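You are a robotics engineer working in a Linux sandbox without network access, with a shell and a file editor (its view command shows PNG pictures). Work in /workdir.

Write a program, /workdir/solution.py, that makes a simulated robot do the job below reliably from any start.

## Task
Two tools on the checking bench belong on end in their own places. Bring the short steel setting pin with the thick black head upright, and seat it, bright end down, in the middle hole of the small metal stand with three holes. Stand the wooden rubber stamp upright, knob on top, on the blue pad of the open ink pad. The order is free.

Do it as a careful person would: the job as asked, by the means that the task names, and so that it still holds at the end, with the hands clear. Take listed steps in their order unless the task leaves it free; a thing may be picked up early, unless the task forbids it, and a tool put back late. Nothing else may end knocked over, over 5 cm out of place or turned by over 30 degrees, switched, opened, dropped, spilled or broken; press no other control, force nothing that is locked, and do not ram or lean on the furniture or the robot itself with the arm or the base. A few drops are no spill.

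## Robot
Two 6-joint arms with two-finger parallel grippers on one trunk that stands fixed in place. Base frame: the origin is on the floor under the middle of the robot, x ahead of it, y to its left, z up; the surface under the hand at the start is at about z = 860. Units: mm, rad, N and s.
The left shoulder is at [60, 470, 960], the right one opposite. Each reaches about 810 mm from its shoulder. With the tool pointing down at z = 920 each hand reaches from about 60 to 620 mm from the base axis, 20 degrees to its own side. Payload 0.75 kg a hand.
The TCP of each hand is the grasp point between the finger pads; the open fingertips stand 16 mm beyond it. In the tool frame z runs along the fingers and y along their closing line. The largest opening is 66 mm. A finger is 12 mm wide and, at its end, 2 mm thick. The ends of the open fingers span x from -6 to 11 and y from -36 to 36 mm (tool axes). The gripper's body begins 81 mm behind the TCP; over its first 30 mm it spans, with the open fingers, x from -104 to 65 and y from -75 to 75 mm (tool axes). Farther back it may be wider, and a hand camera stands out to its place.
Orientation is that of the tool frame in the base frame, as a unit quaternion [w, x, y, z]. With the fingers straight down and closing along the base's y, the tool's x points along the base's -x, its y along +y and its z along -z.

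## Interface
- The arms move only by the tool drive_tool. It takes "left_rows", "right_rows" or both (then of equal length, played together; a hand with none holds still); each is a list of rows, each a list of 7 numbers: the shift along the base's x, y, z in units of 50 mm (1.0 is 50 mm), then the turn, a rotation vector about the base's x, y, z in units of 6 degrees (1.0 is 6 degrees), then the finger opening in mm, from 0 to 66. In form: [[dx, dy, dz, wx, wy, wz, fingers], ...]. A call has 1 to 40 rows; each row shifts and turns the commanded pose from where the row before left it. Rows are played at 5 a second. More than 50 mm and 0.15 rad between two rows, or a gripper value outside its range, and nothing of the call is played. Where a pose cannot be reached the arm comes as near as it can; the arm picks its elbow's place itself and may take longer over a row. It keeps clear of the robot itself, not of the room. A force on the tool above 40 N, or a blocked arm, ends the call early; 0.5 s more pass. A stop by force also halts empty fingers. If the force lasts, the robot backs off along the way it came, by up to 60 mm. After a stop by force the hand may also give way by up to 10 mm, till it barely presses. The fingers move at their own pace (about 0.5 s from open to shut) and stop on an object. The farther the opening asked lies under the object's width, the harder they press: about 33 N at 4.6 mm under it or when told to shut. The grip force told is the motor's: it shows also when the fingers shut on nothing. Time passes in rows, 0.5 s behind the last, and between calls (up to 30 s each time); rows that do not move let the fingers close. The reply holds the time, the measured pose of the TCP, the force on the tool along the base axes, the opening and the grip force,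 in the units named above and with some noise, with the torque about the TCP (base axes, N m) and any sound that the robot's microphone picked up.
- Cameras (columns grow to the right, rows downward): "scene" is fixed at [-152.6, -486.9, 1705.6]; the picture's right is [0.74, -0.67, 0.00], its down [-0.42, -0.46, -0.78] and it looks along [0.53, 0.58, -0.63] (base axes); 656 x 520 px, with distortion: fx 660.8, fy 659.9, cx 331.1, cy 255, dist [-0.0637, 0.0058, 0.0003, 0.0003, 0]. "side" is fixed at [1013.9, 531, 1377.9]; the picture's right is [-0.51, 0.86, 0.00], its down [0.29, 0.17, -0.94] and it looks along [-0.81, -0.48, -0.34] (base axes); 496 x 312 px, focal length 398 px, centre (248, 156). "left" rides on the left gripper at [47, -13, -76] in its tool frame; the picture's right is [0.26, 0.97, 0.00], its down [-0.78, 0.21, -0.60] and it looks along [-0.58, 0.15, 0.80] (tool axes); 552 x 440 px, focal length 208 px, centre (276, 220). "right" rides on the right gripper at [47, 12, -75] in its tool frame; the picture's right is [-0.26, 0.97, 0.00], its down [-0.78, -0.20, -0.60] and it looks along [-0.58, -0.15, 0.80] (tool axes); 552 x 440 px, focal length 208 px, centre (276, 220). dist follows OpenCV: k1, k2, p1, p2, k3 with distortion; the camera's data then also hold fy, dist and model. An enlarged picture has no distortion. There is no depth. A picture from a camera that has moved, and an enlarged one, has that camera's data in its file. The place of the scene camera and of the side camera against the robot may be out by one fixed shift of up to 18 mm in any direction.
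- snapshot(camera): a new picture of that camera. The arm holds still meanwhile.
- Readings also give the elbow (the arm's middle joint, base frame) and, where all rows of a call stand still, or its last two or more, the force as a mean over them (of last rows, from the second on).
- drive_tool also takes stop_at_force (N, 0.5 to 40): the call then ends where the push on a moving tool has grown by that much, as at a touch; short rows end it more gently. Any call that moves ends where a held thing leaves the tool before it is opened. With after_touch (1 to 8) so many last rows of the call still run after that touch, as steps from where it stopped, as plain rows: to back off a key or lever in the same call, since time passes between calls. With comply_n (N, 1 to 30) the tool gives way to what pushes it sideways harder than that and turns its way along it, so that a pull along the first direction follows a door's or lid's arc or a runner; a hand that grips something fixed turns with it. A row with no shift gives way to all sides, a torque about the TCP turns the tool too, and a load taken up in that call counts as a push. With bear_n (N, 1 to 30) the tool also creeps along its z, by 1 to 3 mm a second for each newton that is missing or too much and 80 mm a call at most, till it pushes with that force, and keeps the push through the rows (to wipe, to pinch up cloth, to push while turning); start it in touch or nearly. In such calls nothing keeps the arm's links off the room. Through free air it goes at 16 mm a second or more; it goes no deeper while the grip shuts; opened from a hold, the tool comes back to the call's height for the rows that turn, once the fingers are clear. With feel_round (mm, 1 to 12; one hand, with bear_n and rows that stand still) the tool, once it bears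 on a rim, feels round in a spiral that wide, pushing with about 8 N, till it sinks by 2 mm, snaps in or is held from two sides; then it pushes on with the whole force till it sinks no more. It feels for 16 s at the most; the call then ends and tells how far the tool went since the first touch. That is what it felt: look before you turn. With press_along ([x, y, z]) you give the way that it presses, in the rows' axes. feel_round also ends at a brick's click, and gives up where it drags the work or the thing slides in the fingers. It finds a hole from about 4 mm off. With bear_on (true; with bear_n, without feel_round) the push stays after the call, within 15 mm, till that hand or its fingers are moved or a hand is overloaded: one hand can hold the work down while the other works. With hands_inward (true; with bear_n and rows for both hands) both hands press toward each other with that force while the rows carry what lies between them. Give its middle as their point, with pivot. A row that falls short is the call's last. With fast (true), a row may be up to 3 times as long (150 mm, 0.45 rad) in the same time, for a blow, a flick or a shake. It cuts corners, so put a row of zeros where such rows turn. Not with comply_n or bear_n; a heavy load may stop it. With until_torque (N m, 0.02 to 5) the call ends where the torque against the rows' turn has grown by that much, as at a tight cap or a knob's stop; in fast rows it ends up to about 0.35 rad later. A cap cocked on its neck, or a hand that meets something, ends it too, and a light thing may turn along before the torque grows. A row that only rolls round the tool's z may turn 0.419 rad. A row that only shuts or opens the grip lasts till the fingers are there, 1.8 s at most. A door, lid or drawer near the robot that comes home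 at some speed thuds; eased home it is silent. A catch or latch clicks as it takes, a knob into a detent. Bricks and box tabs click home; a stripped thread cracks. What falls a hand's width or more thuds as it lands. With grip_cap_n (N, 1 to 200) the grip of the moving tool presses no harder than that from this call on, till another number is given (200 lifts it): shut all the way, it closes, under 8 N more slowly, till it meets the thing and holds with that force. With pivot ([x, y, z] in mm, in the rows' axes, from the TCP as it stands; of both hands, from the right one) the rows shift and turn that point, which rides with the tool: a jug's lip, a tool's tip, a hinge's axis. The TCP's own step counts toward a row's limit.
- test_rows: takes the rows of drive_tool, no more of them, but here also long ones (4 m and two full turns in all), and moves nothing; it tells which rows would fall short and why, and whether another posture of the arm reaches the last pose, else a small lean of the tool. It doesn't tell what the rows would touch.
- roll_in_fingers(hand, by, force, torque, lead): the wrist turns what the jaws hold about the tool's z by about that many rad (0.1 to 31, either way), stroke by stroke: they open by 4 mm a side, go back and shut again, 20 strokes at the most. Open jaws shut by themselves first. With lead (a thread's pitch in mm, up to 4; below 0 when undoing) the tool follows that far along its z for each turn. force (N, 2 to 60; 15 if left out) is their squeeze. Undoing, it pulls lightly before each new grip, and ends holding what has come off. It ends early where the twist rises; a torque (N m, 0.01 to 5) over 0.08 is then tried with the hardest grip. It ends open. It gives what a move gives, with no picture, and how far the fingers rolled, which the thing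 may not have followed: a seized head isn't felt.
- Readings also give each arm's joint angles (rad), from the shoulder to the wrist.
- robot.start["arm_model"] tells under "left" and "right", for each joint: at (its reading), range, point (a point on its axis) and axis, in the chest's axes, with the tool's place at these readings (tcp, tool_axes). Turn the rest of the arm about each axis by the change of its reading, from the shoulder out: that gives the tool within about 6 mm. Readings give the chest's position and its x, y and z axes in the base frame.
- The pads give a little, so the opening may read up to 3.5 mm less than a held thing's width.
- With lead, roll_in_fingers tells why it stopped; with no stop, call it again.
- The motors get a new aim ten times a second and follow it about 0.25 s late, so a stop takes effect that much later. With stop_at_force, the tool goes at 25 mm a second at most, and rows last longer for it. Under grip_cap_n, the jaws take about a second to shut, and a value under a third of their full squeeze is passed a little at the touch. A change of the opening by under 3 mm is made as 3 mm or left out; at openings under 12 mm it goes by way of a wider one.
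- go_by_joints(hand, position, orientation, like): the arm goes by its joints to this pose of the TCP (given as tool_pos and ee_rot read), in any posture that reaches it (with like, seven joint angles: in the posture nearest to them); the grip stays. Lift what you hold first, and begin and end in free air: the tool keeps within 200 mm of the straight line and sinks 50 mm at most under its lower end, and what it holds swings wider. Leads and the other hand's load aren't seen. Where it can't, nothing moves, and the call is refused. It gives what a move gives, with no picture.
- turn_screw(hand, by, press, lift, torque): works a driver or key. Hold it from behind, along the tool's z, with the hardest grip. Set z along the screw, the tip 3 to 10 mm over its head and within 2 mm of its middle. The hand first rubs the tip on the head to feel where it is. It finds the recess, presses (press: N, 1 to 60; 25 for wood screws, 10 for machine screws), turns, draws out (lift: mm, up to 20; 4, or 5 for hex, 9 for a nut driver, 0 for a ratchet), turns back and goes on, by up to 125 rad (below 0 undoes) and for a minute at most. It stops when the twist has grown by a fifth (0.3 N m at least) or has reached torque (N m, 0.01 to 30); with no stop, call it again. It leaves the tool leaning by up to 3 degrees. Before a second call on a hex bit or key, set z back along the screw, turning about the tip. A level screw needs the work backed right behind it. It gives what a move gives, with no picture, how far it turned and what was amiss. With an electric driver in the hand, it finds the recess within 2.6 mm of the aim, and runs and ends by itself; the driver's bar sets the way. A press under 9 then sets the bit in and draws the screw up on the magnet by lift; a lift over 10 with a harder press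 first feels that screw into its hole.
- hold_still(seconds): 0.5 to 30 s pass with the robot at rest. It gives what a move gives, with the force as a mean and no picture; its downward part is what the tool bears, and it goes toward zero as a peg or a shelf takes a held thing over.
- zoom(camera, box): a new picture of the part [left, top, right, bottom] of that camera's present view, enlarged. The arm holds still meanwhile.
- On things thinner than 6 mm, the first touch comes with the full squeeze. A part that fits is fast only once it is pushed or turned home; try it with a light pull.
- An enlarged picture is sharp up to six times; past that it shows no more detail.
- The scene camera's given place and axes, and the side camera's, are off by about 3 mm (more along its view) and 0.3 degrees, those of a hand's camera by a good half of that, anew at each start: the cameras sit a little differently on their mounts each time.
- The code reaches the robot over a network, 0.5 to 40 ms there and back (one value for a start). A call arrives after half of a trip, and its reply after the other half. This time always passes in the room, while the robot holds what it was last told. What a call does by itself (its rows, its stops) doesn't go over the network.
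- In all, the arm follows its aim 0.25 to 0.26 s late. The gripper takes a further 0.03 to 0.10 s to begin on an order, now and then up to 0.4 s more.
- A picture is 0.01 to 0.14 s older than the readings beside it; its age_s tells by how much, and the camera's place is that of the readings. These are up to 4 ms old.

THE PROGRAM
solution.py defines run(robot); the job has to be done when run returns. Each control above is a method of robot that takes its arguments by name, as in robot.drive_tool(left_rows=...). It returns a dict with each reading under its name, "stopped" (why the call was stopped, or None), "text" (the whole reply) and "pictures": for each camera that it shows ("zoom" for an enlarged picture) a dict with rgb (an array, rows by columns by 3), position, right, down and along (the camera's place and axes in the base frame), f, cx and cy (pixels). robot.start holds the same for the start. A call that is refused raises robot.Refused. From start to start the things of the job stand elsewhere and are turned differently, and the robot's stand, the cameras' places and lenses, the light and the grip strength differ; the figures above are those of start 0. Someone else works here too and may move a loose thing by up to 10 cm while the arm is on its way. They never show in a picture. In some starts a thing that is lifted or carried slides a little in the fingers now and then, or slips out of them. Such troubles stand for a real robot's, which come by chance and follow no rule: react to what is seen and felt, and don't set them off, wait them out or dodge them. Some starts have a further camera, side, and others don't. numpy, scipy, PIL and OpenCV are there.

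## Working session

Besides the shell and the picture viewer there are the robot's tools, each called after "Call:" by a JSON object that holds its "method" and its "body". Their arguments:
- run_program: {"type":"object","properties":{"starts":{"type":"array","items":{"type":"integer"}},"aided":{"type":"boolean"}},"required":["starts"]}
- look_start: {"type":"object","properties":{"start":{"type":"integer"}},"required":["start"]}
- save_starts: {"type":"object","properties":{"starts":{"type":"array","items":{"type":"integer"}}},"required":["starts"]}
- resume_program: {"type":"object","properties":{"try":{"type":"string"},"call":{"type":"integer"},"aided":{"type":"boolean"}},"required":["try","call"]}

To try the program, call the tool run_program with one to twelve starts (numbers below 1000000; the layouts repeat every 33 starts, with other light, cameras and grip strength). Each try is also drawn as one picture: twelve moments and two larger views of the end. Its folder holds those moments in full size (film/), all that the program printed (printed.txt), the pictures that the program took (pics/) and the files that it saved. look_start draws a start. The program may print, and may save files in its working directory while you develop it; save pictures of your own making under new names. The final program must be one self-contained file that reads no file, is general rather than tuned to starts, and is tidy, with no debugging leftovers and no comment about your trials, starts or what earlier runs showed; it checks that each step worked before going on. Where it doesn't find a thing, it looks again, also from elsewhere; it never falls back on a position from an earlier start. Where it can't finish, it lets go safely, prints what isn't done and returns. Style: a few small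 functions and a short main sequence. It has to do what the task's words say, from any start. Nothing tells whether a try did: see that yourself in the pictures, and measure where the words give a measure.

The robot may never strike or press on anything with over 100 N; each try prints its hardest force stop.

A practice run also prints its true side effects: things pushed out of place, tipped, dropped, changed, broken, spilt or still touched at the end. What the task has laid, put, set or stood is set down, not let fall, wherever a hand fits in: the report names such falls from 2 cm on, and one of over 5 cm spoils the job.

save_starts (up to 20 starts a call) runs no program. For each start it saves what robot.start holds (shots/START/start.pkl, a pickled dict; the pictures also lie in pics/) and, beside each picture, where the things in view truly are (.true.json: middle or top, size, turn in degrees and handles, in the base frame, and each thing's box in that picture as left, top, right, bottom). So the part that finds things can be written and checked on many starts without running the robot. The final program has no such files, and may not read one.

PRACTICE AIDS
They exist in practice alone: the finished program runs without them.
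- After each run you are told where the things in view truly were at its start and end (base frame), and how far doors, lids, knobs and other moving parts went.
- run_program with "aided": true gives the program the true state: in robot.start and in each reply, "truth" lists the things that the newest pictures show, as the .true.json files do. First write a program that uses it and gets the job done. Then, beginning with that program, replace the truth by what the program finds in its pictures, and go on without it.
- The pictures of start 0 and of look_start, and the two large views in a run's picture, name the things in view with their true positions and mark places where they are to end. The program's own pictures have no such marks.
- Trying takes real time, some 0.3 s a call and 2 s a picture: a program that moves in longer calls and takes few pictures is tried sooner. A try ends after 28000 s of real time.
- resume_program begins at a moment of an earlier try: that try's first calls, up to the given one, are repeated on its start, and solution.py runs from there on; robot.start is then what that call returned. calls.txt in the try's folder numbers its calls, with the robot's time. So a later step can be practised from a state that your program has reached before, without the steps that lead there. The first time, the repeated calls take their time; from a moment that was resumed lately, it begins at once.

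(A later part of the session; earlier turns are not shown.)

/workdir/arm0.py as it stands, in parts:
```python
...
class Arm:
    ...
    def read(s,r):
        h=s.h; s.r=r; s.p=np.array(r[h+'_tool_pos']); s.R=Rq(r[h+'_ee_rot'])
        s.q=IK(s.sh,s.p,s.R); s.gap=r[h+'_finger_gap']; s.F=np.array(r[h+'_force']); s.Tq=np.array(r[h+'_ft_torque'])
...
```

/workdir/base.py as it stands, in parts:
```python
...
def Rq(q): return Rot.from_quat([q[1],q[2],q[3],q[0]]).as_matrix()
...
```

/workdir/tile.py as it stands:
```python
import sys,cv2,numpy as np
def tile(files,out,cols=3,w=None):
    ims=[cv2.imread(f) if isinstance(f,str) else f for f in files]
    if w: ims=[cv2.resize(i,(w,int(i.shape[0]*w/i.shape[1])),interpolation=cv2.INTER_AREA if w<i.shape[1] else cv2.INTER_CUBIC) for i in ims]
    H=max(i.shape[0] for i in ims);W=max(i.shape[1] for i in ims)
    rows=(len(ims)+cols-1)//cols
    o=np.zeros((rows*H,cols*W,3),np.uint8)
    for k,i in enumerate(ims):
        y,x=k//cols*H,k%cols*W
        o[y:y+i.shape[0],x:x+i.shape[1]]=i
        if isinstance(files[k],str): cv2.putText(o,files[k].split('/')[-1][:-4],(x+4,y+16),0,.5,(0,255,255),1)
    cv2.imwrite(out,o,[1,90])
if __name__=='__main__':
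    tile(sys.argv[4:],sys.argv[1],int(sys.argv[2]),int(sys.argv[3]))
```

View /workdir/v/a.jpg

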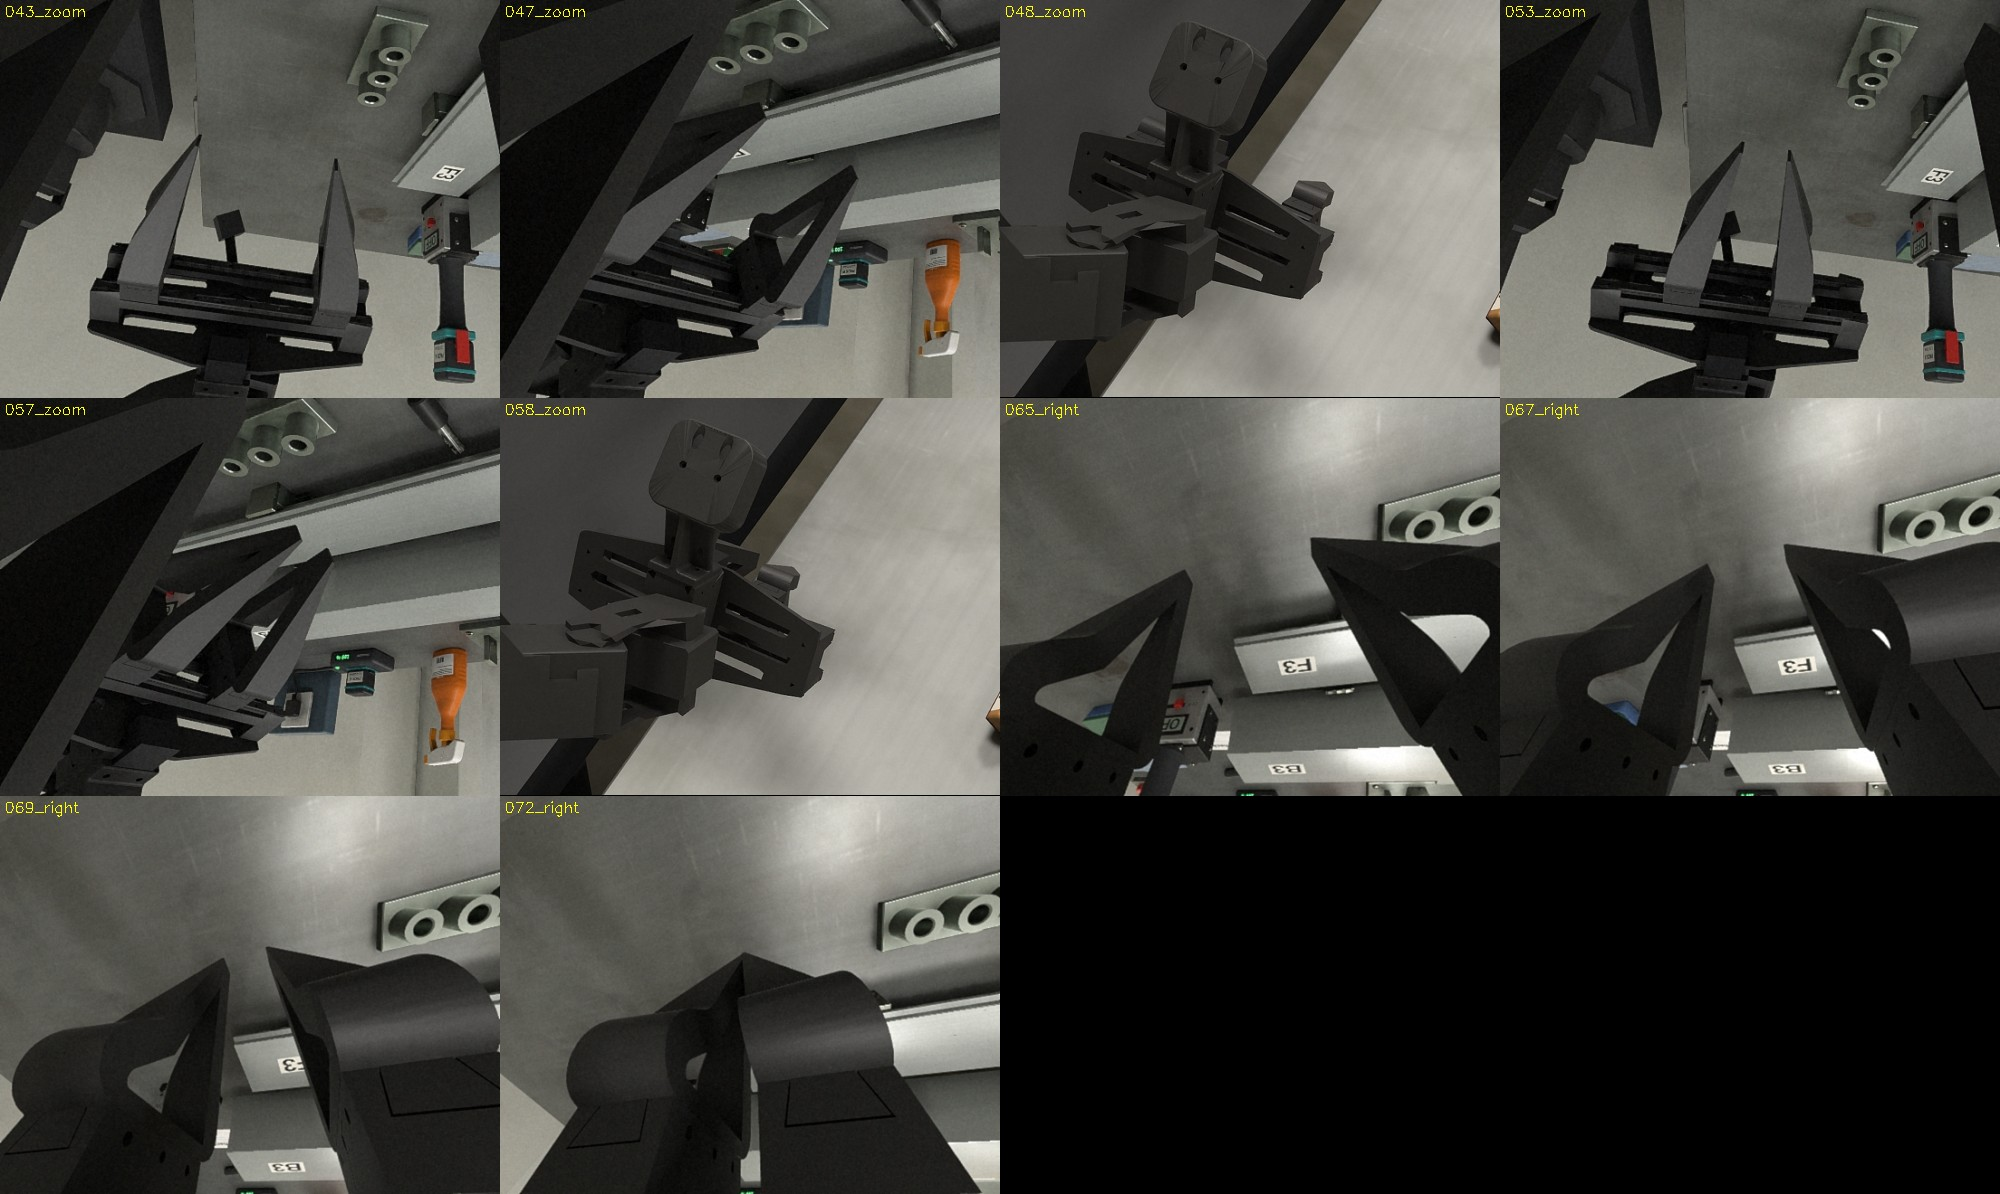

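```bash
cd /workdir; python3 - <<'E'
exec(open('base.py').read())
from tile import tile
L=[l for l in pickle.load(open('runs/010_start2/log.pkl','rb')) if l[0]=='own']
ims=[]
for _,c,r in (L[0],L[2]):
    print(r['right_finger_gap'])
    im=(255*(c['rgb'][:,:,::-1]/255.)**.55).astype(np.uint8); im=cv2.resize(im,None,fx=1.8,fy=1.8,interpolation=cv2.INTER_CUBIC)
    for x in range(0,552,50): cv2.line(im,(int(x*1.8),0),(int(x*1.8),999),(0,255,255),1); cv2.putText(im,str(x),(int(x*1.8)+2,12),0,.4,(0,0,255))
    for y in range(0,440,50): cv2.line(im,(0,int(y*1.8)),(999,int(y*1.8)),(0,255,255),1); cv2.putText(im,str(y),(2,int(y*1.8)-2),0,.4,(0,0,255))
    ims.append(im)
tile(ims,'v/a.jpg',2)
E
```

```text
65.9
21.8
```

View /workdir/v/a.jpg

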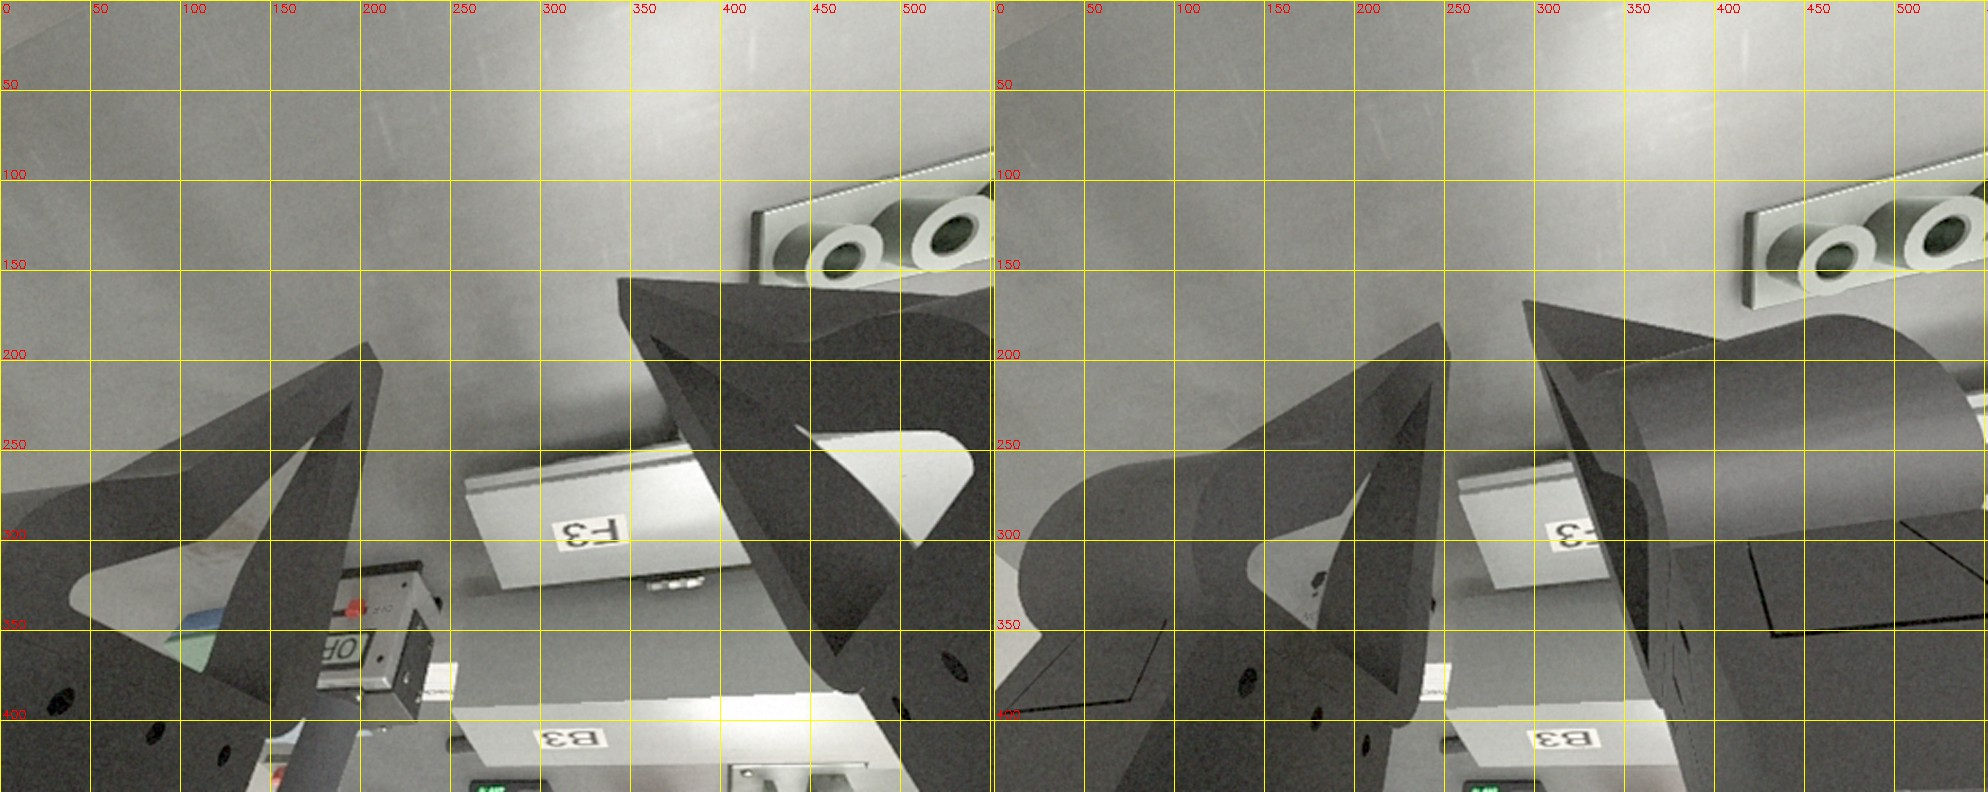

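```bash
cd /workdir; python3 - <<'E'
exec(open('base.py').read())
L=[l for l in pickle.load(open('runs/010_start2/log.pkl','rb')) if l[0]=='own']
def ray(k,u,v):
    _,c,r=L[k]; R=Rq(r['right_ee_rot']); p=np.array(r['right_tool_pos'])
    d=c['along']+c['right']*(u-c['cx'])/c['f']+c['down']*(v-c['cy'])/c['f']
    return R.T@(c['position']-p),R.T@d/np.linalg.norm(d),r['right_finger_gap']/2
def tri(obs):
    A=np.zeros((3,3));b=np.zeros(3)
    for k,s,u,v in obs:
        o,d,g=ray(k,u,v); o=o*[1,s,1]-[0,g,0]; d=d*[1,s,1]; M=np.eye(3)-np.outer(d,d); A+=M; b+=M@o
    return np.linalg.solve(A,b)
print(ray(0,276,220))
print('tip+x',tri([(0,1,343,155),(0,-1,204,190),(2,1,294,167),(2,-1,247,179)]))
print('tip-x',tri([(0,1,344,175),(0,-1,213,206),(2,-1,254,196)]))
print('back-x',tri([(0,1,470,385),(0,-1,158,406),(2,-1,228,403),(2,1,368,392)]))
print('bulge',tri([(0,-1,39,332),(2,-1,141,315),(0,1,541,260)]))
print('outer edge',tri([(0,-1,104,262),(2,-1,130,250)]),tri([(0,1,530,164),(2,1,405,188)]))
print('bulge top inner',tri([(0,1,445,192),(2,1,330,209)]))
E
```

```text
(array([ 47.16,  12.27, -76.74]), array([-0.58, -0.15,  0.8 ]), 32.95)
tip+x [10.6  -0.38 10.21]
tip-x [ 2.06 -1.17  8.7 ]
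back-x [-18.33   6.55 -61.43]
bulge [ 20.97   5.9  -59.  ]
outer edge [-19.5   86.33  13.85] [ 20.69  21.75 -38.73]
bulge top inner [ 20.14   6.11 -40.45]
```

```bash
cd /workdir; P=runs/009_start2/pics; python3 - <<'E'
import cv2
from tile import tile
P='runs/009_start2/pics/'
tile([P+'017_zoom.png',P+'092_zoom.png',P+'116_zoom.png',P+'049_zoom.png'],'v/a.jpg',2,940)
E
```

```text
(no output)
```

View /workdir/v/a.jpg

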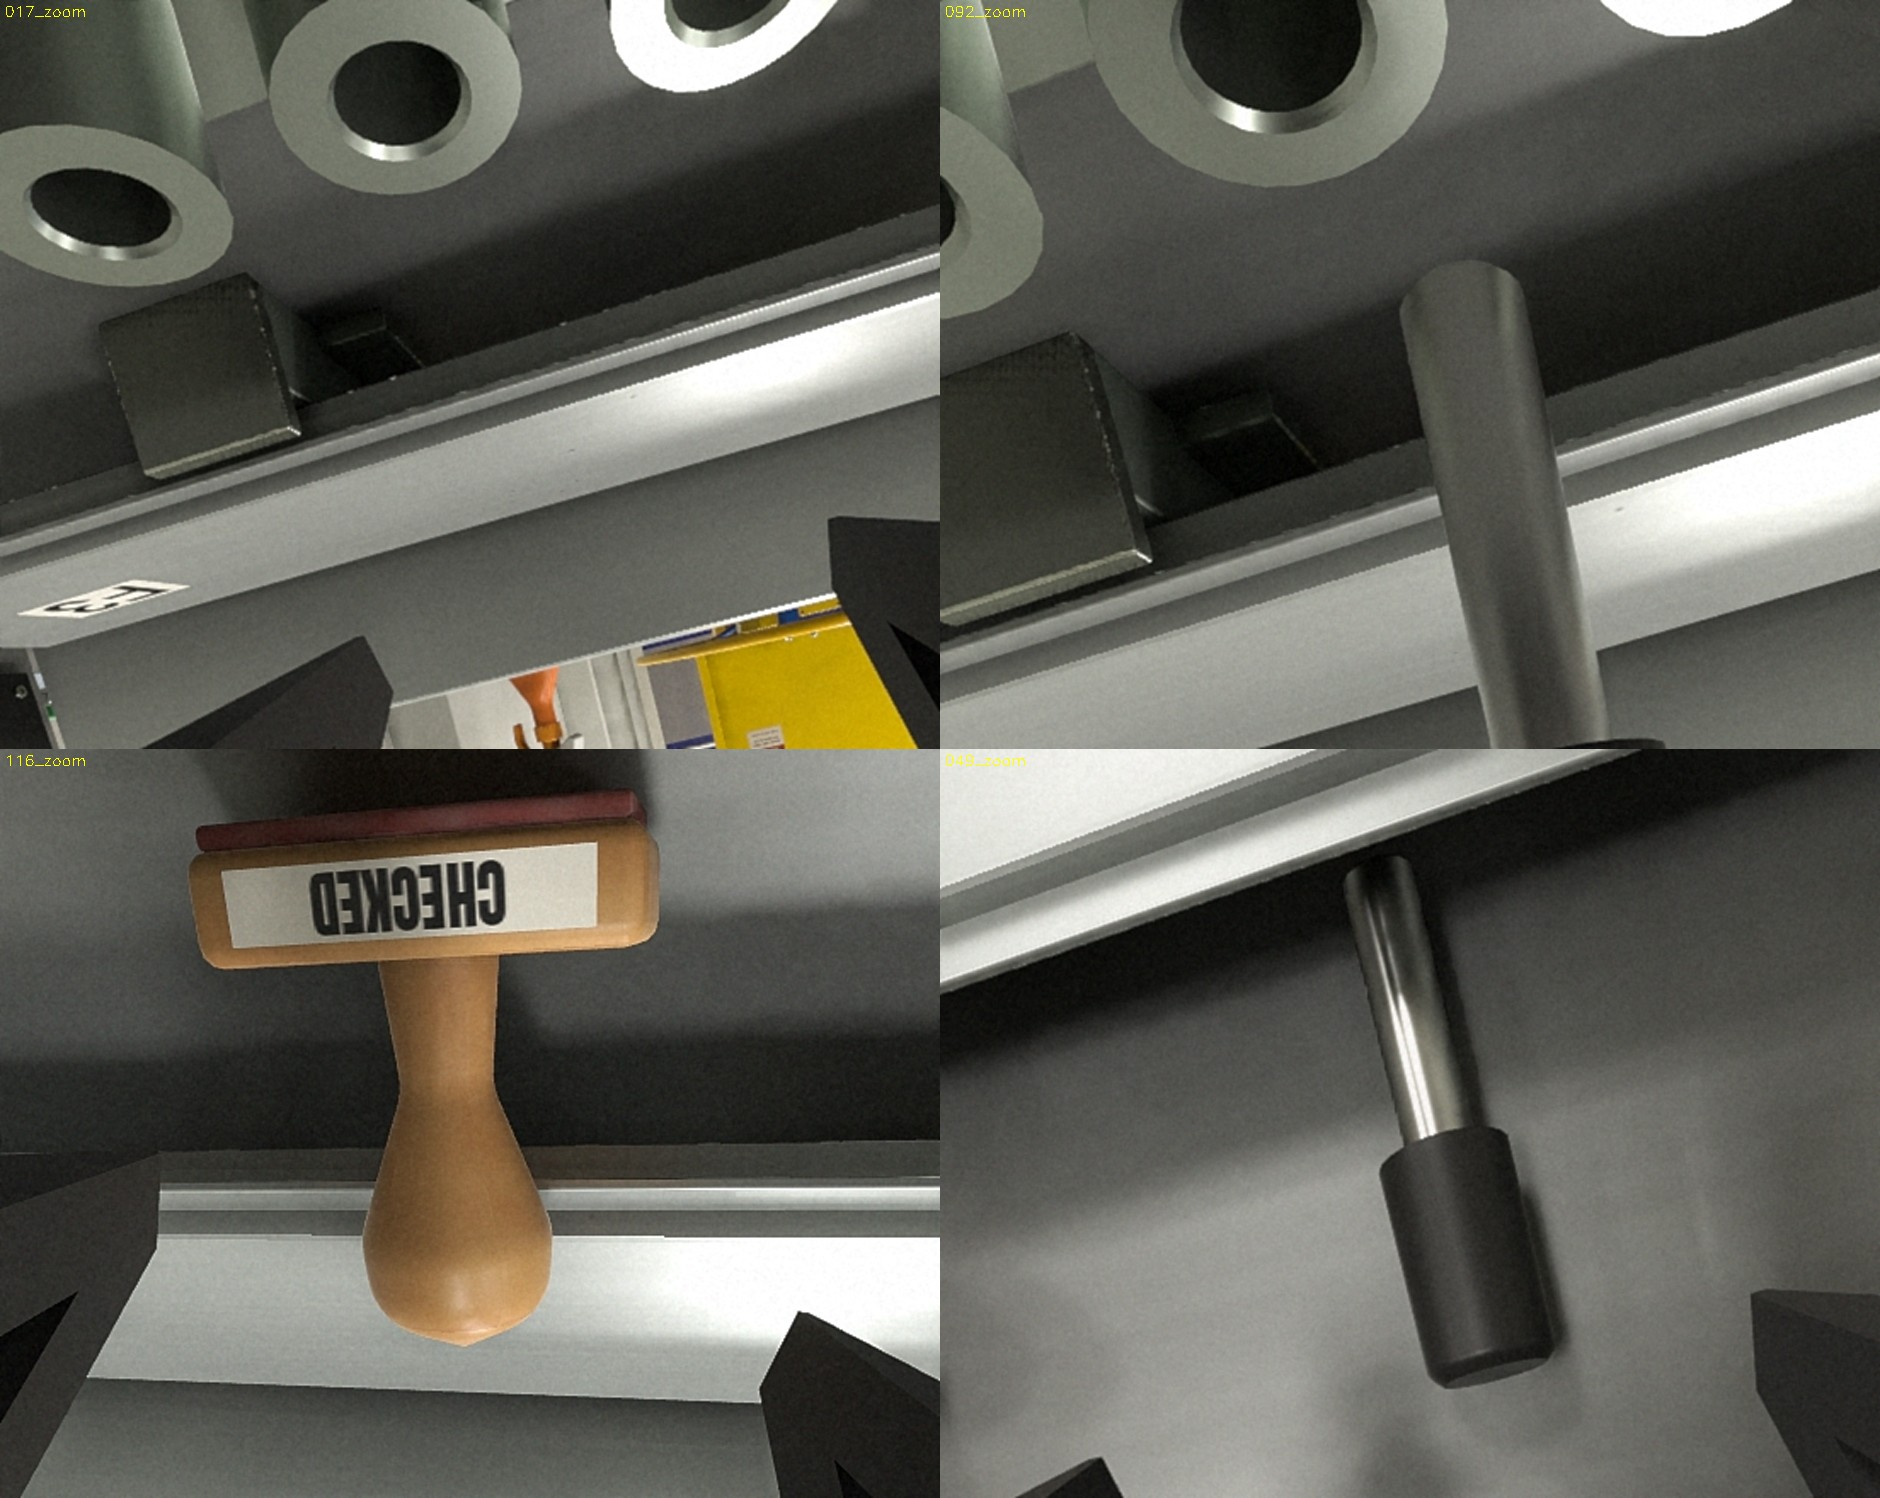

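```bash
cd /workdir; ls; cat base.py; cat arm0.py; cat exp.py
```

```text
arm0.py
base.py
exp.py
mont.py
pics
runs
shots
solution.py
start0
summ.py
tile.py
v
import numpy as np, pickle, cv2
from scipy.spatial.transform import Rotation as Rot
np.set_printoptions(suppress=True,precision=2,linewidth=160)
def Rq(q): return Rot.from_quat([q[1],q[2],q[3],q[0]]).as_matrix()
def rv(v): return Rot.from_rotvec(v).as_matrix()
def lg(R): return Rot.from_matrix(R).as_rotvec()
DOWN=np.diag([-1.,1,-1])
def Rx(a): return Rot.from_euler('x',a,degrees=True).as_matrix()
def Ry(a): return Rot.from_euler('y',a,degrees=True).as_matrix()
def Rz(a): return Rot.from_euler('z',a,degrees=True).as_matrix()
def proj(c,P):
    d=np.array(P,float)-c['position']; z=d@c['along']; x=d@c['right']/z; y=d@c['down']/z
    k=c.get('dist',[0]*5); r=x*x+y*y; s=1+k[0]*r+k[1]*r*r
    return np.stack([c['cx']+c['f']*x*s, c['cy']+c.get('fy',c['f'])*y*s],-1)
J6=[0,1,3,4,5,6]
class Kin:
    def __init__(s,st,h):
        m=st['arm_model'][h]; ch=np.array([0,0,960.])
        s.at=np.array(m['at'])[J6]; s.pt=np.array(m['point'])[J6]+ch; s.ax=np.array(m['axis'])[J6]; s.ax/=np.linalg.norm(s.ax,axis=1)[:,None]
        s.tcp=np.array(m['tcp'])+ch; s.R=Rot.from_matrix(np.array(m['tool_axes']).T).as_matrix(); s.rng=np.array(m['range'])[J6]
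    def fk(s,q):
        R=np.eye(3); t=np.zeros(3); A=[];P=[]
        for i in range(6):
            A.append(R@s.ax[i]); P.append(R@s.pt[i]+t)
            r=rv(s.ax[i]*(q[i]-s.at[i])); t=t+R@(s.pt[i]-r@s.pt[i]); R=R@r
        p=R@s.tcp+t; A=np.array(A); P=np.array(P)
        return p,R@s.R,np.vstack([np.cross(A,p-P).T,A.T])
    def ik(s,p,R,q):
        q=np.array(q,float)
        for _ in range(60):
            a,B,J=s.fk(q); e=np.r_[(p-a)/200,lg(R@B.T)]; J[:3]/=200
            if np.abs(e).max()<1e-6: break
            d=np.linalg.solve(J.T@J+1e-5*np.eye(6),J.T@e); q+=d*min(1,.3/np.abs(d).max())
        return q
def ry(a): return rv([0,a,0])
def rz(a): return rv([0,0,a])
UP=np.array([59.5,0,300]); FORE=300.; HAND=199.8
def FK(sh,q):
    A=rz(q[0])@ry(q[1]); B=A@ry(q[2]); R=B@rz(q[3])@ry(q[4])@rz(q[5])
    return sh+A@UP+B[:,2]*FORE+R[:,2]*HAND,R
def IK(sh,p,R):
    w=p-HAND*R[:,2]-sh; D=np.linalg.norm(w); L=np.linalg.norm(UP)
    if D>L+FORE-3: return None
    lean=np.arctan2(np.hypot(w[0],w[1]),w[2]); q0=np.arctan2(w[1],w[0])
    q1=lean-np.arccos((L*L+D*D-FORE**2)/(2*L*D))-np.arctan2(UP[0],UP[2]); f=lean+np.arccos((FORE**2+D*D-L*L)/(2*FORE*D))
    W=(rz(q0)@ry(f)).T@R
    return np.array([q0,q1,f-q1,np.arctan2(W[1,2],W[0,2]),np.arccos(W[2,2]),np.arctan2(W[2,1],-W[2,0])])
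SH={'left':np.array([60,470,960.]),'right':np.array([60,-470,960.])}
PLAY=np.array([1.5,16,3.5,2,3,2])/1000
class Arm:
    def __init__(s,robot,h):
        s.robot=robot; s.h=h; s.sh=SH[h]; s.g=66; s.read(robot.start); s.cp,s.cR=s.p,s.R; s.qc=s.q.copy(); s.slack=np.zeros(6)
    def read(s,r):
        h=s.h; s.r=r; s.p=np.array(r[h+'_tool_pos']); s.R=Rq(r[h+'_ee_rot'])
        s.q=IK(s.sh,s.p,s.R); s.gap=r[h+'_finger_gap']; s.F=np.array(r[h+'_force']); s.Tq=np.array(r[h+'_ft_torque'])
    def play(s,qs,**kw):
        rows=[]; lag=s.q-s.qc
        for q in qs:
            p,R=FK(s.sh,q); s.qc=q
            rows.append([float(x) for x in (*((p-s.cp)/50),*(np.degrees(lg(R@s.cR.T))/6),s.g)]); s.cp,s.cR=p,R
        for i in range(0,len(rows),40):
            r=s.robot.drive_tool(**{s.h+'_rows':rows[i:i+40]},**kw); s.read(r)
            if r['stopped']: raise RuntimeError(r['stopped'])
        if np.abs(s.q-s.qc).max()>.15: raise RuntimeError(f'off {s.q} {s.qc}')
        s.slack=np.clip(s.slack+s.q-s.qc-lag,-PLAY,PLAY)
        return r
    def to(s,p,R,**kw):
        d=IK(s.sh,np.array(p,float),R)-s.q
        take=(s.slack+np.sign(d)*PLAY)*np.clip(np.abs(d)/.002,0,1)
        n=int(max(1,np.ceil(np.abs(d).sum()/0.12),np.ceil(np.abs(d[:3]).sum()/.04)))
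        return s.play([s.qc+take+d*t for t in np.arange(0,n+1)/n],**kw)
    def settle(s,p,R,tol=1.,n=5):
        E=[]
        for i in range(n):
            s.to(p,R); e=np.linalg.norm(p-s.p); E.append(round(e,1))
            if e<tol: break
        print('settle',E,'rot',np.degrees(np.linalg.norm(lg(R@s.R.T))).round(1),'F',s.F)
    def grip(s,g,**kw):
        s.g=g; return s.play([s.qc]*3,**kw)
def run(robot):
    log=[]
    try: main(robot,log)
    finally: pickle.dump(log,open('log.pkl','wb'))
def main(robot,log):
    st=robot.start
    A=Arm(robot,'right'); B=Arm(robot,'left')
    R=Ry(-60)@DOWN; p=np.array([430,-220,1000.])
    A.to(p,R)
    def rep(t): log.append((t,A.r['t'],A.p.copy(),A.q.copy(),A.qc.copy())); print(t,A.r['t'],A.p-p,((A.q-A.qc)*1000).round(0))
    for i in range(8): A.read(robot.hold_still(seconds=.5)); rep('hold')
    for i in range(8): A.play([A.qc]); rep('zero')
    for i in range(4): A.play([A.qc]*5); rep('zero5')
    for i in range(8):
        r=robot.snapshot(camera='right'); print(r['pictures']['right']['position'],r['pictures']['right']['age_s'],list(r))
        import time; time.sleep(.3)
    # fingers seen by the other hand
    A.to([330,-60,1080],Rz(90)@Ry(-60)@DOWN)
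    for g in (66,22):
        A.grip(g)
        for p,R in [([330,110,1130],Rz(-90)@Ry(-25)@DOWN),([230,60,1130],Rz(-40)@Ry(-25)@DOWN)]:
            B.to(p,R); c=robot.snapshot(camera='left')['pictures']['left']; u,v=proj(c,A.p-30*A.R[:,2]); w=200; h=160
            u=np.clip(u,w/2,552-w/2); v=np.clip(v,h/2,440-h/2)
            z=robot.zoom(camera='left',box=[int(u-w/2),int(v-h/2),int(u+w/2),int(v+h/2)])['pictures']['zoom']; log.append(('fing',z,B.r))
        c=st['pictures']['scene']; u,v=proj(c,A.p-50*A.R[:,2]); z=robot.zoom(camera='scene',box=[int(u-100),int(v-80),int(u+100),int(v+80)])['pictures']['zoom']; log.append(('fing',z,B.r))
    B.to([300,400,1100],DOWN); A.to([400,-400,1000],Rz(0)@Ry(10)@DOWN)
    for g in (66,40,22,0):
        A.grip(g); c=robot.snapshot(camera='right')['pictures']['right']; log.append(('own',c,A.r))
```

```bash
cd /workdir; ls shots runs; ls shots/2 shots/2/pics; cat shots/2/pics/*scene.true.json | head -120; cat tile.py
```

```text
runs:
003_start0
004_start0
005_start0
006_start0
007_start0
007_start2
008_start0
008_start2
009_start2
010_start2

shots:
0
10
11
12
13
14
15
16
17
18
19
2
20
22
23
25
26
27
28
29
3
30
32
4
6
8
9
shots/2:
pics
start.pkl

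shots/2/pics:
000_left.json
000_left.png
000_left.true.json
000_right.json
000_right.png
000_right.true.json
000_scene.json
000_scene.png
000_scene.true.json
000_side.json
000_side.png
000_side.true.json
{"time_s": 0.0, "things": [{"name": "setting pin", "centre": [484.0, -69.0, 871.0], "size": [22.0, 22.0, 81.0], "yaw": -89.0, "tilt": 90, "foot_top_z": [858.0, 884.0], "box": [387, 344, 427, 369]}, {"name": "middle pin stand hole", "top": [430.0, -220.0, 872.0], "size": [15.0, 15.0], "yaw": -90.0}, {"name": "rubber stamp", "centre": [492.0, 70.0, 897.0], "size": [62.0, 32.0, 78.0], "yaw": -90.0, "tilt": 43, "foot_top_z": [858.0, 937.0], "handles": [[507.0, 70.0, 913.0]], "box": [423, 278, 468, 313]}, {"name": "ink pad", "top": [434.0, 301.0, 874.0], "size": [96.0, 58.0], "yaw": -18.0}, {"name": "ink pad", "centre": [445.0, 335.0, 868.0], "size": [110.0, 144.0, 16.0], "yaw": -18.0, "tilt": 0, "foot_top_z": [860.0, 876.0], "box": [431, 170, 512, 234]}, {"name": "left battery catch", "centre": [650.0, -558.0, 1077.0], "handles": [[650.0, -557.0, 1093.0]], "moves": "turns", "axis": [-1.0, 0.0, 0.0], "pivot": [650.0, -563.0, 1064.0], "now": 0.0, "shut_open": [0.0, 50.0]}, {"name": "battery pack", "centre": [650.0, -590.0, 1096.0], "size": [60.0, 42.0, 52.0], "yaw": -90.0, "tilt": 0, "foot_top_z": [1070.0, 1122.0]}, {"name": "right battery catch", "centre": [650.0, -622.0, 1077.0], "handles": [[650.0, -623.0, 1093.0]], "moves": "turns", "axis": [1.0, 0.0, 0.0], "pivot": [650.0, -616.0, 1064.0], "now": 0.0, "shut_open": [0.0, 50.0]}, {"name": "pin stand", "centre": [430.0, -220.0, 879.0], "size": [120.0, 50.0, 38.0], "yaw": -90.0, "tilt": 0, "foot_top_z": [860.0, 898.0], "box": [308, 383, 371, 463]}, {"name": "scanner tool head", "centre": [649.0, -592.0, 965.0], "size": [112.0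, 64.0, 210.0], "yaw": -90.0, "tilt": 0, "foot_top_z": [860.0, 1070.0]}, {"name": "left bench drawer", "centre": [398.0, 397.0, 741.0], "handles": [[216.0, 397.0, 770.0]], "moves": "slides", "axis": [-1.0, 0.0, 0.0], "now": 0.0, "shut_open": [0.0, 360.0]}]}import sys,cv2,numpy as np
def tile(files,out,cols=3,w=None):
    ims=[cv2.imread(f) if isinstance(f,str) else f for f in files]
    if w: ims=[cv2.resize(i,(w,int(i.shape[0]*w/i.shape[1])),interpolation=cv2.INTER_AREA if w<i.shape[1] else cv2.INTER_CUBIC) for i in ims]
    H=max(i.shape[0] for i in ims);W=max(i.shape[1] for i in ims)
    rows=(len(ims)+cols-1)//cols
    o=np.zeros((rows*H,cols*W,3),np.uint8)
    for k,i in enumerate(ims):
        y,x=k//cols*H,k%cols*W
        o[y:y+i.shape[0],x:x+i.shape[1]]=i
        if isinstance(files[k],str): cv2.putText(o,files[k].split('/')[-1][:-4],(x+4,y+16),0,.5,(0,255,255),1)
    cv2.imwrite(out,o,[1,90])
if __name__=='__main__':
    tile(sys.argv[4:],sys.argv[1],int(sys.argv[2]),int(sys.argv[3]))
```

```bash
cd /workdir; ls runs/009_start2/pics runs/004_start0/pics; python3 tile.py v/a.jpg 3 552 runs/009_start2/pics/*.png; python3 -c "
import pickle,numpy as np
L=pickle.load(open('runs/009_start2/log.pkl','rb'))
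for l in L: print(l['tag'],l['h'],l['pic']['rgb'].shape,round(l['pic']['f']),l['pic']['position'], l['pic'].keys())
"
```

```text
runs/004_start0/pics:
000_left.json
000_left.png
000_right.json
000_right.png
000_scene.json
000_scene.png
000_side.json
000_side.png
001_zoom.json
001_zoom.png
002_zoom.json
002_zoom.png
003_zoom.json
003_zoom.png
004_zoom.json
004_zoom.png
005_zoom.json
005_zoom.png
006_zoom.json
006_zoom.png
007_zoom.json
007_zoom.png
009_right.json
009_right.png
011_right.json
011_right.png
014_right.json
014_right.png
018_left.json
018_left.png
020_left.json
020_left.png
021_zoom.json
021_zoom.png

runs/009_start2/pics:
000_left.json
000_left.png
000_right.json
000_right.png
000_scene.json
000_scene.png
000_side.json
000_side.png
007_right.json
007_right.png
008_zoom.json
008_zoom.png
016_right.json
016_right.png
017_zoom.json
017_zoom.png
024_right.json
024_right.png
025_zoom.json
025_zoom.png
030_right.json
030_right.png
031_zoom.json
031_zoom.png
038_right.json
038_right.png
039_zoom.json
039_zoom.png
048_right.json
048_right.png
049_zoom.json
049_zoom.png
056_right.json
056_right.png
057_zoom.json
057_zoom.png
069_right.json
069_right.png
070_zoom.json
070_zoom.png
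073_right.json
073_right.png
074_zoom.json
074_zoom.png
077_right.json
077_right.png
078_zoom.json
078_zoom.png
087_right.json
087_right.png
088_zoom.json
088_zoom.png
091_right.json
091_right.png
092_zoom.json
092_zoom.png
093_zoom.json
093_zoom.png
101_left.json
101_left.png
102_zoom.json
102_zoom.png
106_left.json
106_left.png
107_zoom.json
107_zoom.png
115_left.json
115_left.png
116_zoom.json
116_zoom.png
119_left.json
119_left.png
120_zoom.json
120_zoom.png
stand right (440, 552, 3) 208 [ 373.1 -208.2 1045.9] dict_keys(['position', 'right', 'down', 'along', 'f', 'cx', 'cy', 'age_s', 'rgb'])
standz right (440, 552, 3) 410 [ 373.1 -208.2 1045.8] dict_keys(['position', 'right', 'down', 'along', 'f', 'cx', 'cy', 'age_s', 'rgb'])
stand right (440, 552, 3) 208 [ 341.2 -207.9  965.5] dict_keys(['position', 'right', 'down', 'along', 'f', 'cx', 'cy', 'age_s', 'rgb'])
standz right (440, 552, 3) 410 [ 341.2 -207.9  965.6] dict_keys(['position', 'right', 'down', 'along', 'f', 'cx', 'cy', 'age_s', 'rgb'])
stand right (440, 552, 3) 208 [ 361.  -165.6  988.1] dict_keys(['position', 'right', 'down', 'along', 'f', 'cx', 'cy', 'age_s', 'rgb'])
standz right (440, 552, 3) 410 [ 361.  -165.6  988.1] dict_keys(['position', 'right', 'down', 'along', 'f', 'cx', 'cy', 'age_s', 'rgb'])
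stand right (440, 552, 3) 208 [ 418.3 -267.5 1044.7] dict_keys(['position', 'right', 'down', 'along', 'f', 'cx', 'cy', 'age_s', 'rgb'])
standz right (440, 552, 3) 410 [ 418.3 -267.5 1044.7] dict_keys(['position', 'right', 'down', 'along', 'f', 'cx', 'cy', 'age_s', 'rgb'])
stand right (440, 552, 3) 208 [ 422.5 -234.5 1077.4] dict_keys(['position', 'right', 'down', 'along', 'f', 'cx', 'cy', 'age_s', 'rgb'])
standz right (440, 552, 3) 410 [ 422.5 -234.5 1077.4] dict_keys(['position', 'right', 'down', 'along', 'f', 'cx', 'cy', 'age_s', 'rgb'])
pin right (440, 552, 3) 208 [ 423.6  -81.3 1036.9] dict_keys(['position', 'right', 'down', 'along', 'f', 'cx', 'cy', 'age_s', 'rgb'])
pinz right (440, 552, 3) 574 [ 423.6  -81.3 1036.9] dict_keys(['position', 'right', 'down', 'along', 'f', 'cx', 'cy', 'age_s', 'rgb'])
pin right (440, 552, 3) 208 [448.5 -82.3 989.8] dict_keys(['position', 'right', 'down', 'along', 'f', 'cx', 'cy', 'age_s', 'rgb'])
pinz right (440, 552, 3) 572 [448.5 -82.4 989.8] dict_keys(['position', 'right', 'down', 'along', 'f', 'cx', 'cy', 'age_s', 'rgb'])
pin right (440, 552, 3) 208 [464.3 -81.9 969.2] dict_keys(['position', 'right', 'down', 'along', 'f', 'cx', 'cy', 'age_s', 'rgb'])
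pinz right (440, 552, 3) 574 [464.3 -81.9 969.2] dict_keys(['position', 'right', 'down', 'along', 'f', 'cx', 'cy', 'age_s', 'rgb'])
held right (440, 552, 3) 208 [464.5 -81.8 969.3] dict_keys(['position', 'right', 'down', 'along', 'f', 'cx', 'cy', 'age_s', 'rgb'])
heldz right (440, 552, 3) 572 [464.5 -81.8 969.3] dict_keys(['position', 'right', 'down', 'along', 'f', 'cx', 'cy', 'age_s', 'rgb'])
held right (440, 552, 3) 208 [ 423.7  -82.8 1075.8] dict_keys(['position', 'right', 'down', 'along', 'f', 'cx', 'cy', 'age_s', 'rgb'])
heldz right (440, 552, 3) 572 [ 423.7  -82.8 1076. ] dict_keys(['position', 'right', 'down', 'along', 'f', 'cx', 'cy', 'age_s', 'rgb'])
held right (440, 552, 3) 208 [ 341.4 -208.1  995.1] dict_keys(['position', 'right', 'down', 'along', 'f', 'cx', 'cy', 'age_s', 'rgb'])
heldz right (440, 552, 3) 410 [ 341.4 -208.1  995.1] dict_keys(['position', 'right', 'down', 'along', 'f', 'cx', 'cy', 'age_s', 'rgb'])
held right (440, 552, 3) 208 [ 340.9 -207.5  973.4] dict_keys(['position', 'right', 'down', 'along', 'f', 'cx', 'cy', 'age_s', 'rgb'])
heldz right (440, 552, 3) 574 [ 340.9 -207.5  973.4] dict_keys(['position', 'right', 'down', 'along', 'f', 'cx', 'cy', 'age_s', 'rgb'])
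stamp left (440, 552, 3) 208 [ 395.    99.3 1042.4] dict_keys(['position', 'right', 'down', 'along', 'f', 'cx', 'cy', 'age_s', 'rgb'])
stampz left (440, 552, 3) 572 [ 395.    99.3 1042.4] dict_keys(['position', 'right', 'down', 'along', 'f', 'cx', 'cy', 'age_s', 'rgb'])
stamp left (440, 552, 3) 208 [480.8 195.6 993. ] dict_keys(['position', 'right', 'down', 'along', 'f', 'cx', 'cy', 'age_s', 'rgb'])
stampz left (440, 552, 3) 574 [480.8 195.6 992.9] dict_keys(['position', 'right', 'down', 'along', 'f', 'cx', 'cy', 'age_s', 'rgb'])
stamp left (440, 552, 3) 208 [358.7 107.8 986.4] dict_keys(['position', 'right', 'down', 'along', 'f', 'cx', 'cy', 'age_s', 'rgb'])
stampz left (440, 552, 3) 572 [358.7 107.8 986.4] dict_keys(['position', 'right', 'down', 'along', 'f', 'cx', 'cy', 'age_s', 'rgb'])
stamp left (440, 552, 3) 208 [ 499.3  150.7 1042.7] dict_keys(['position', 'right', 'down', 'along', 'f', 'cx', 'cy', 'age_s', 'rgb'])
stampz left (440, 552, 3) 572 [ 499.4  150.7 1042.8] dict_keys(['position', 'right', 'down', 'along', 'f', 'cx', 'cy', 'age_s', 'rgb'])
```

View /workdir/start0/pics/000_scene.png

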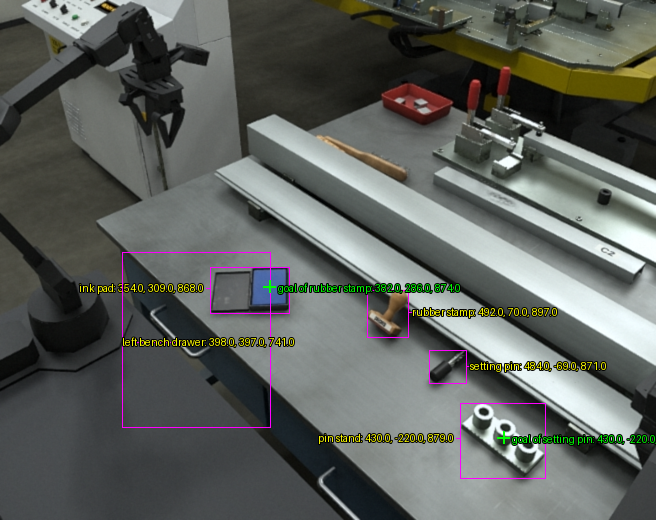

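```bash
cd /workdir; P=runs/009_start2/pics; python3 tile.py v/a.jpg 3 552 $P/007_right.png $P/008_zoom.png $P/016_right.png $P/017_zoom.png $P/024_right.png $P/025_zoom.png;  python3 tile.py v/b.jpg 3 552 $P/048_right.png $P/049_zoom.png $P/056_right.png $P/057_zoom.png $P/069_right.png $P/070_zoom.png; python3 tile.py v/c.jpg 3 552 $P/073_right.png $P/077_right.png $P/078_zoom.png $P/087_right.png $P/091_right.png $P/092_zoom.png; python3 tile.py v/d.jpg 3 552 $P/101_left.png $P/102_zoom.png $P/107_zoom.png $P/115_left.png $P/116_zoom.png $P/120_zoom.png
```

```text
(no output)
```

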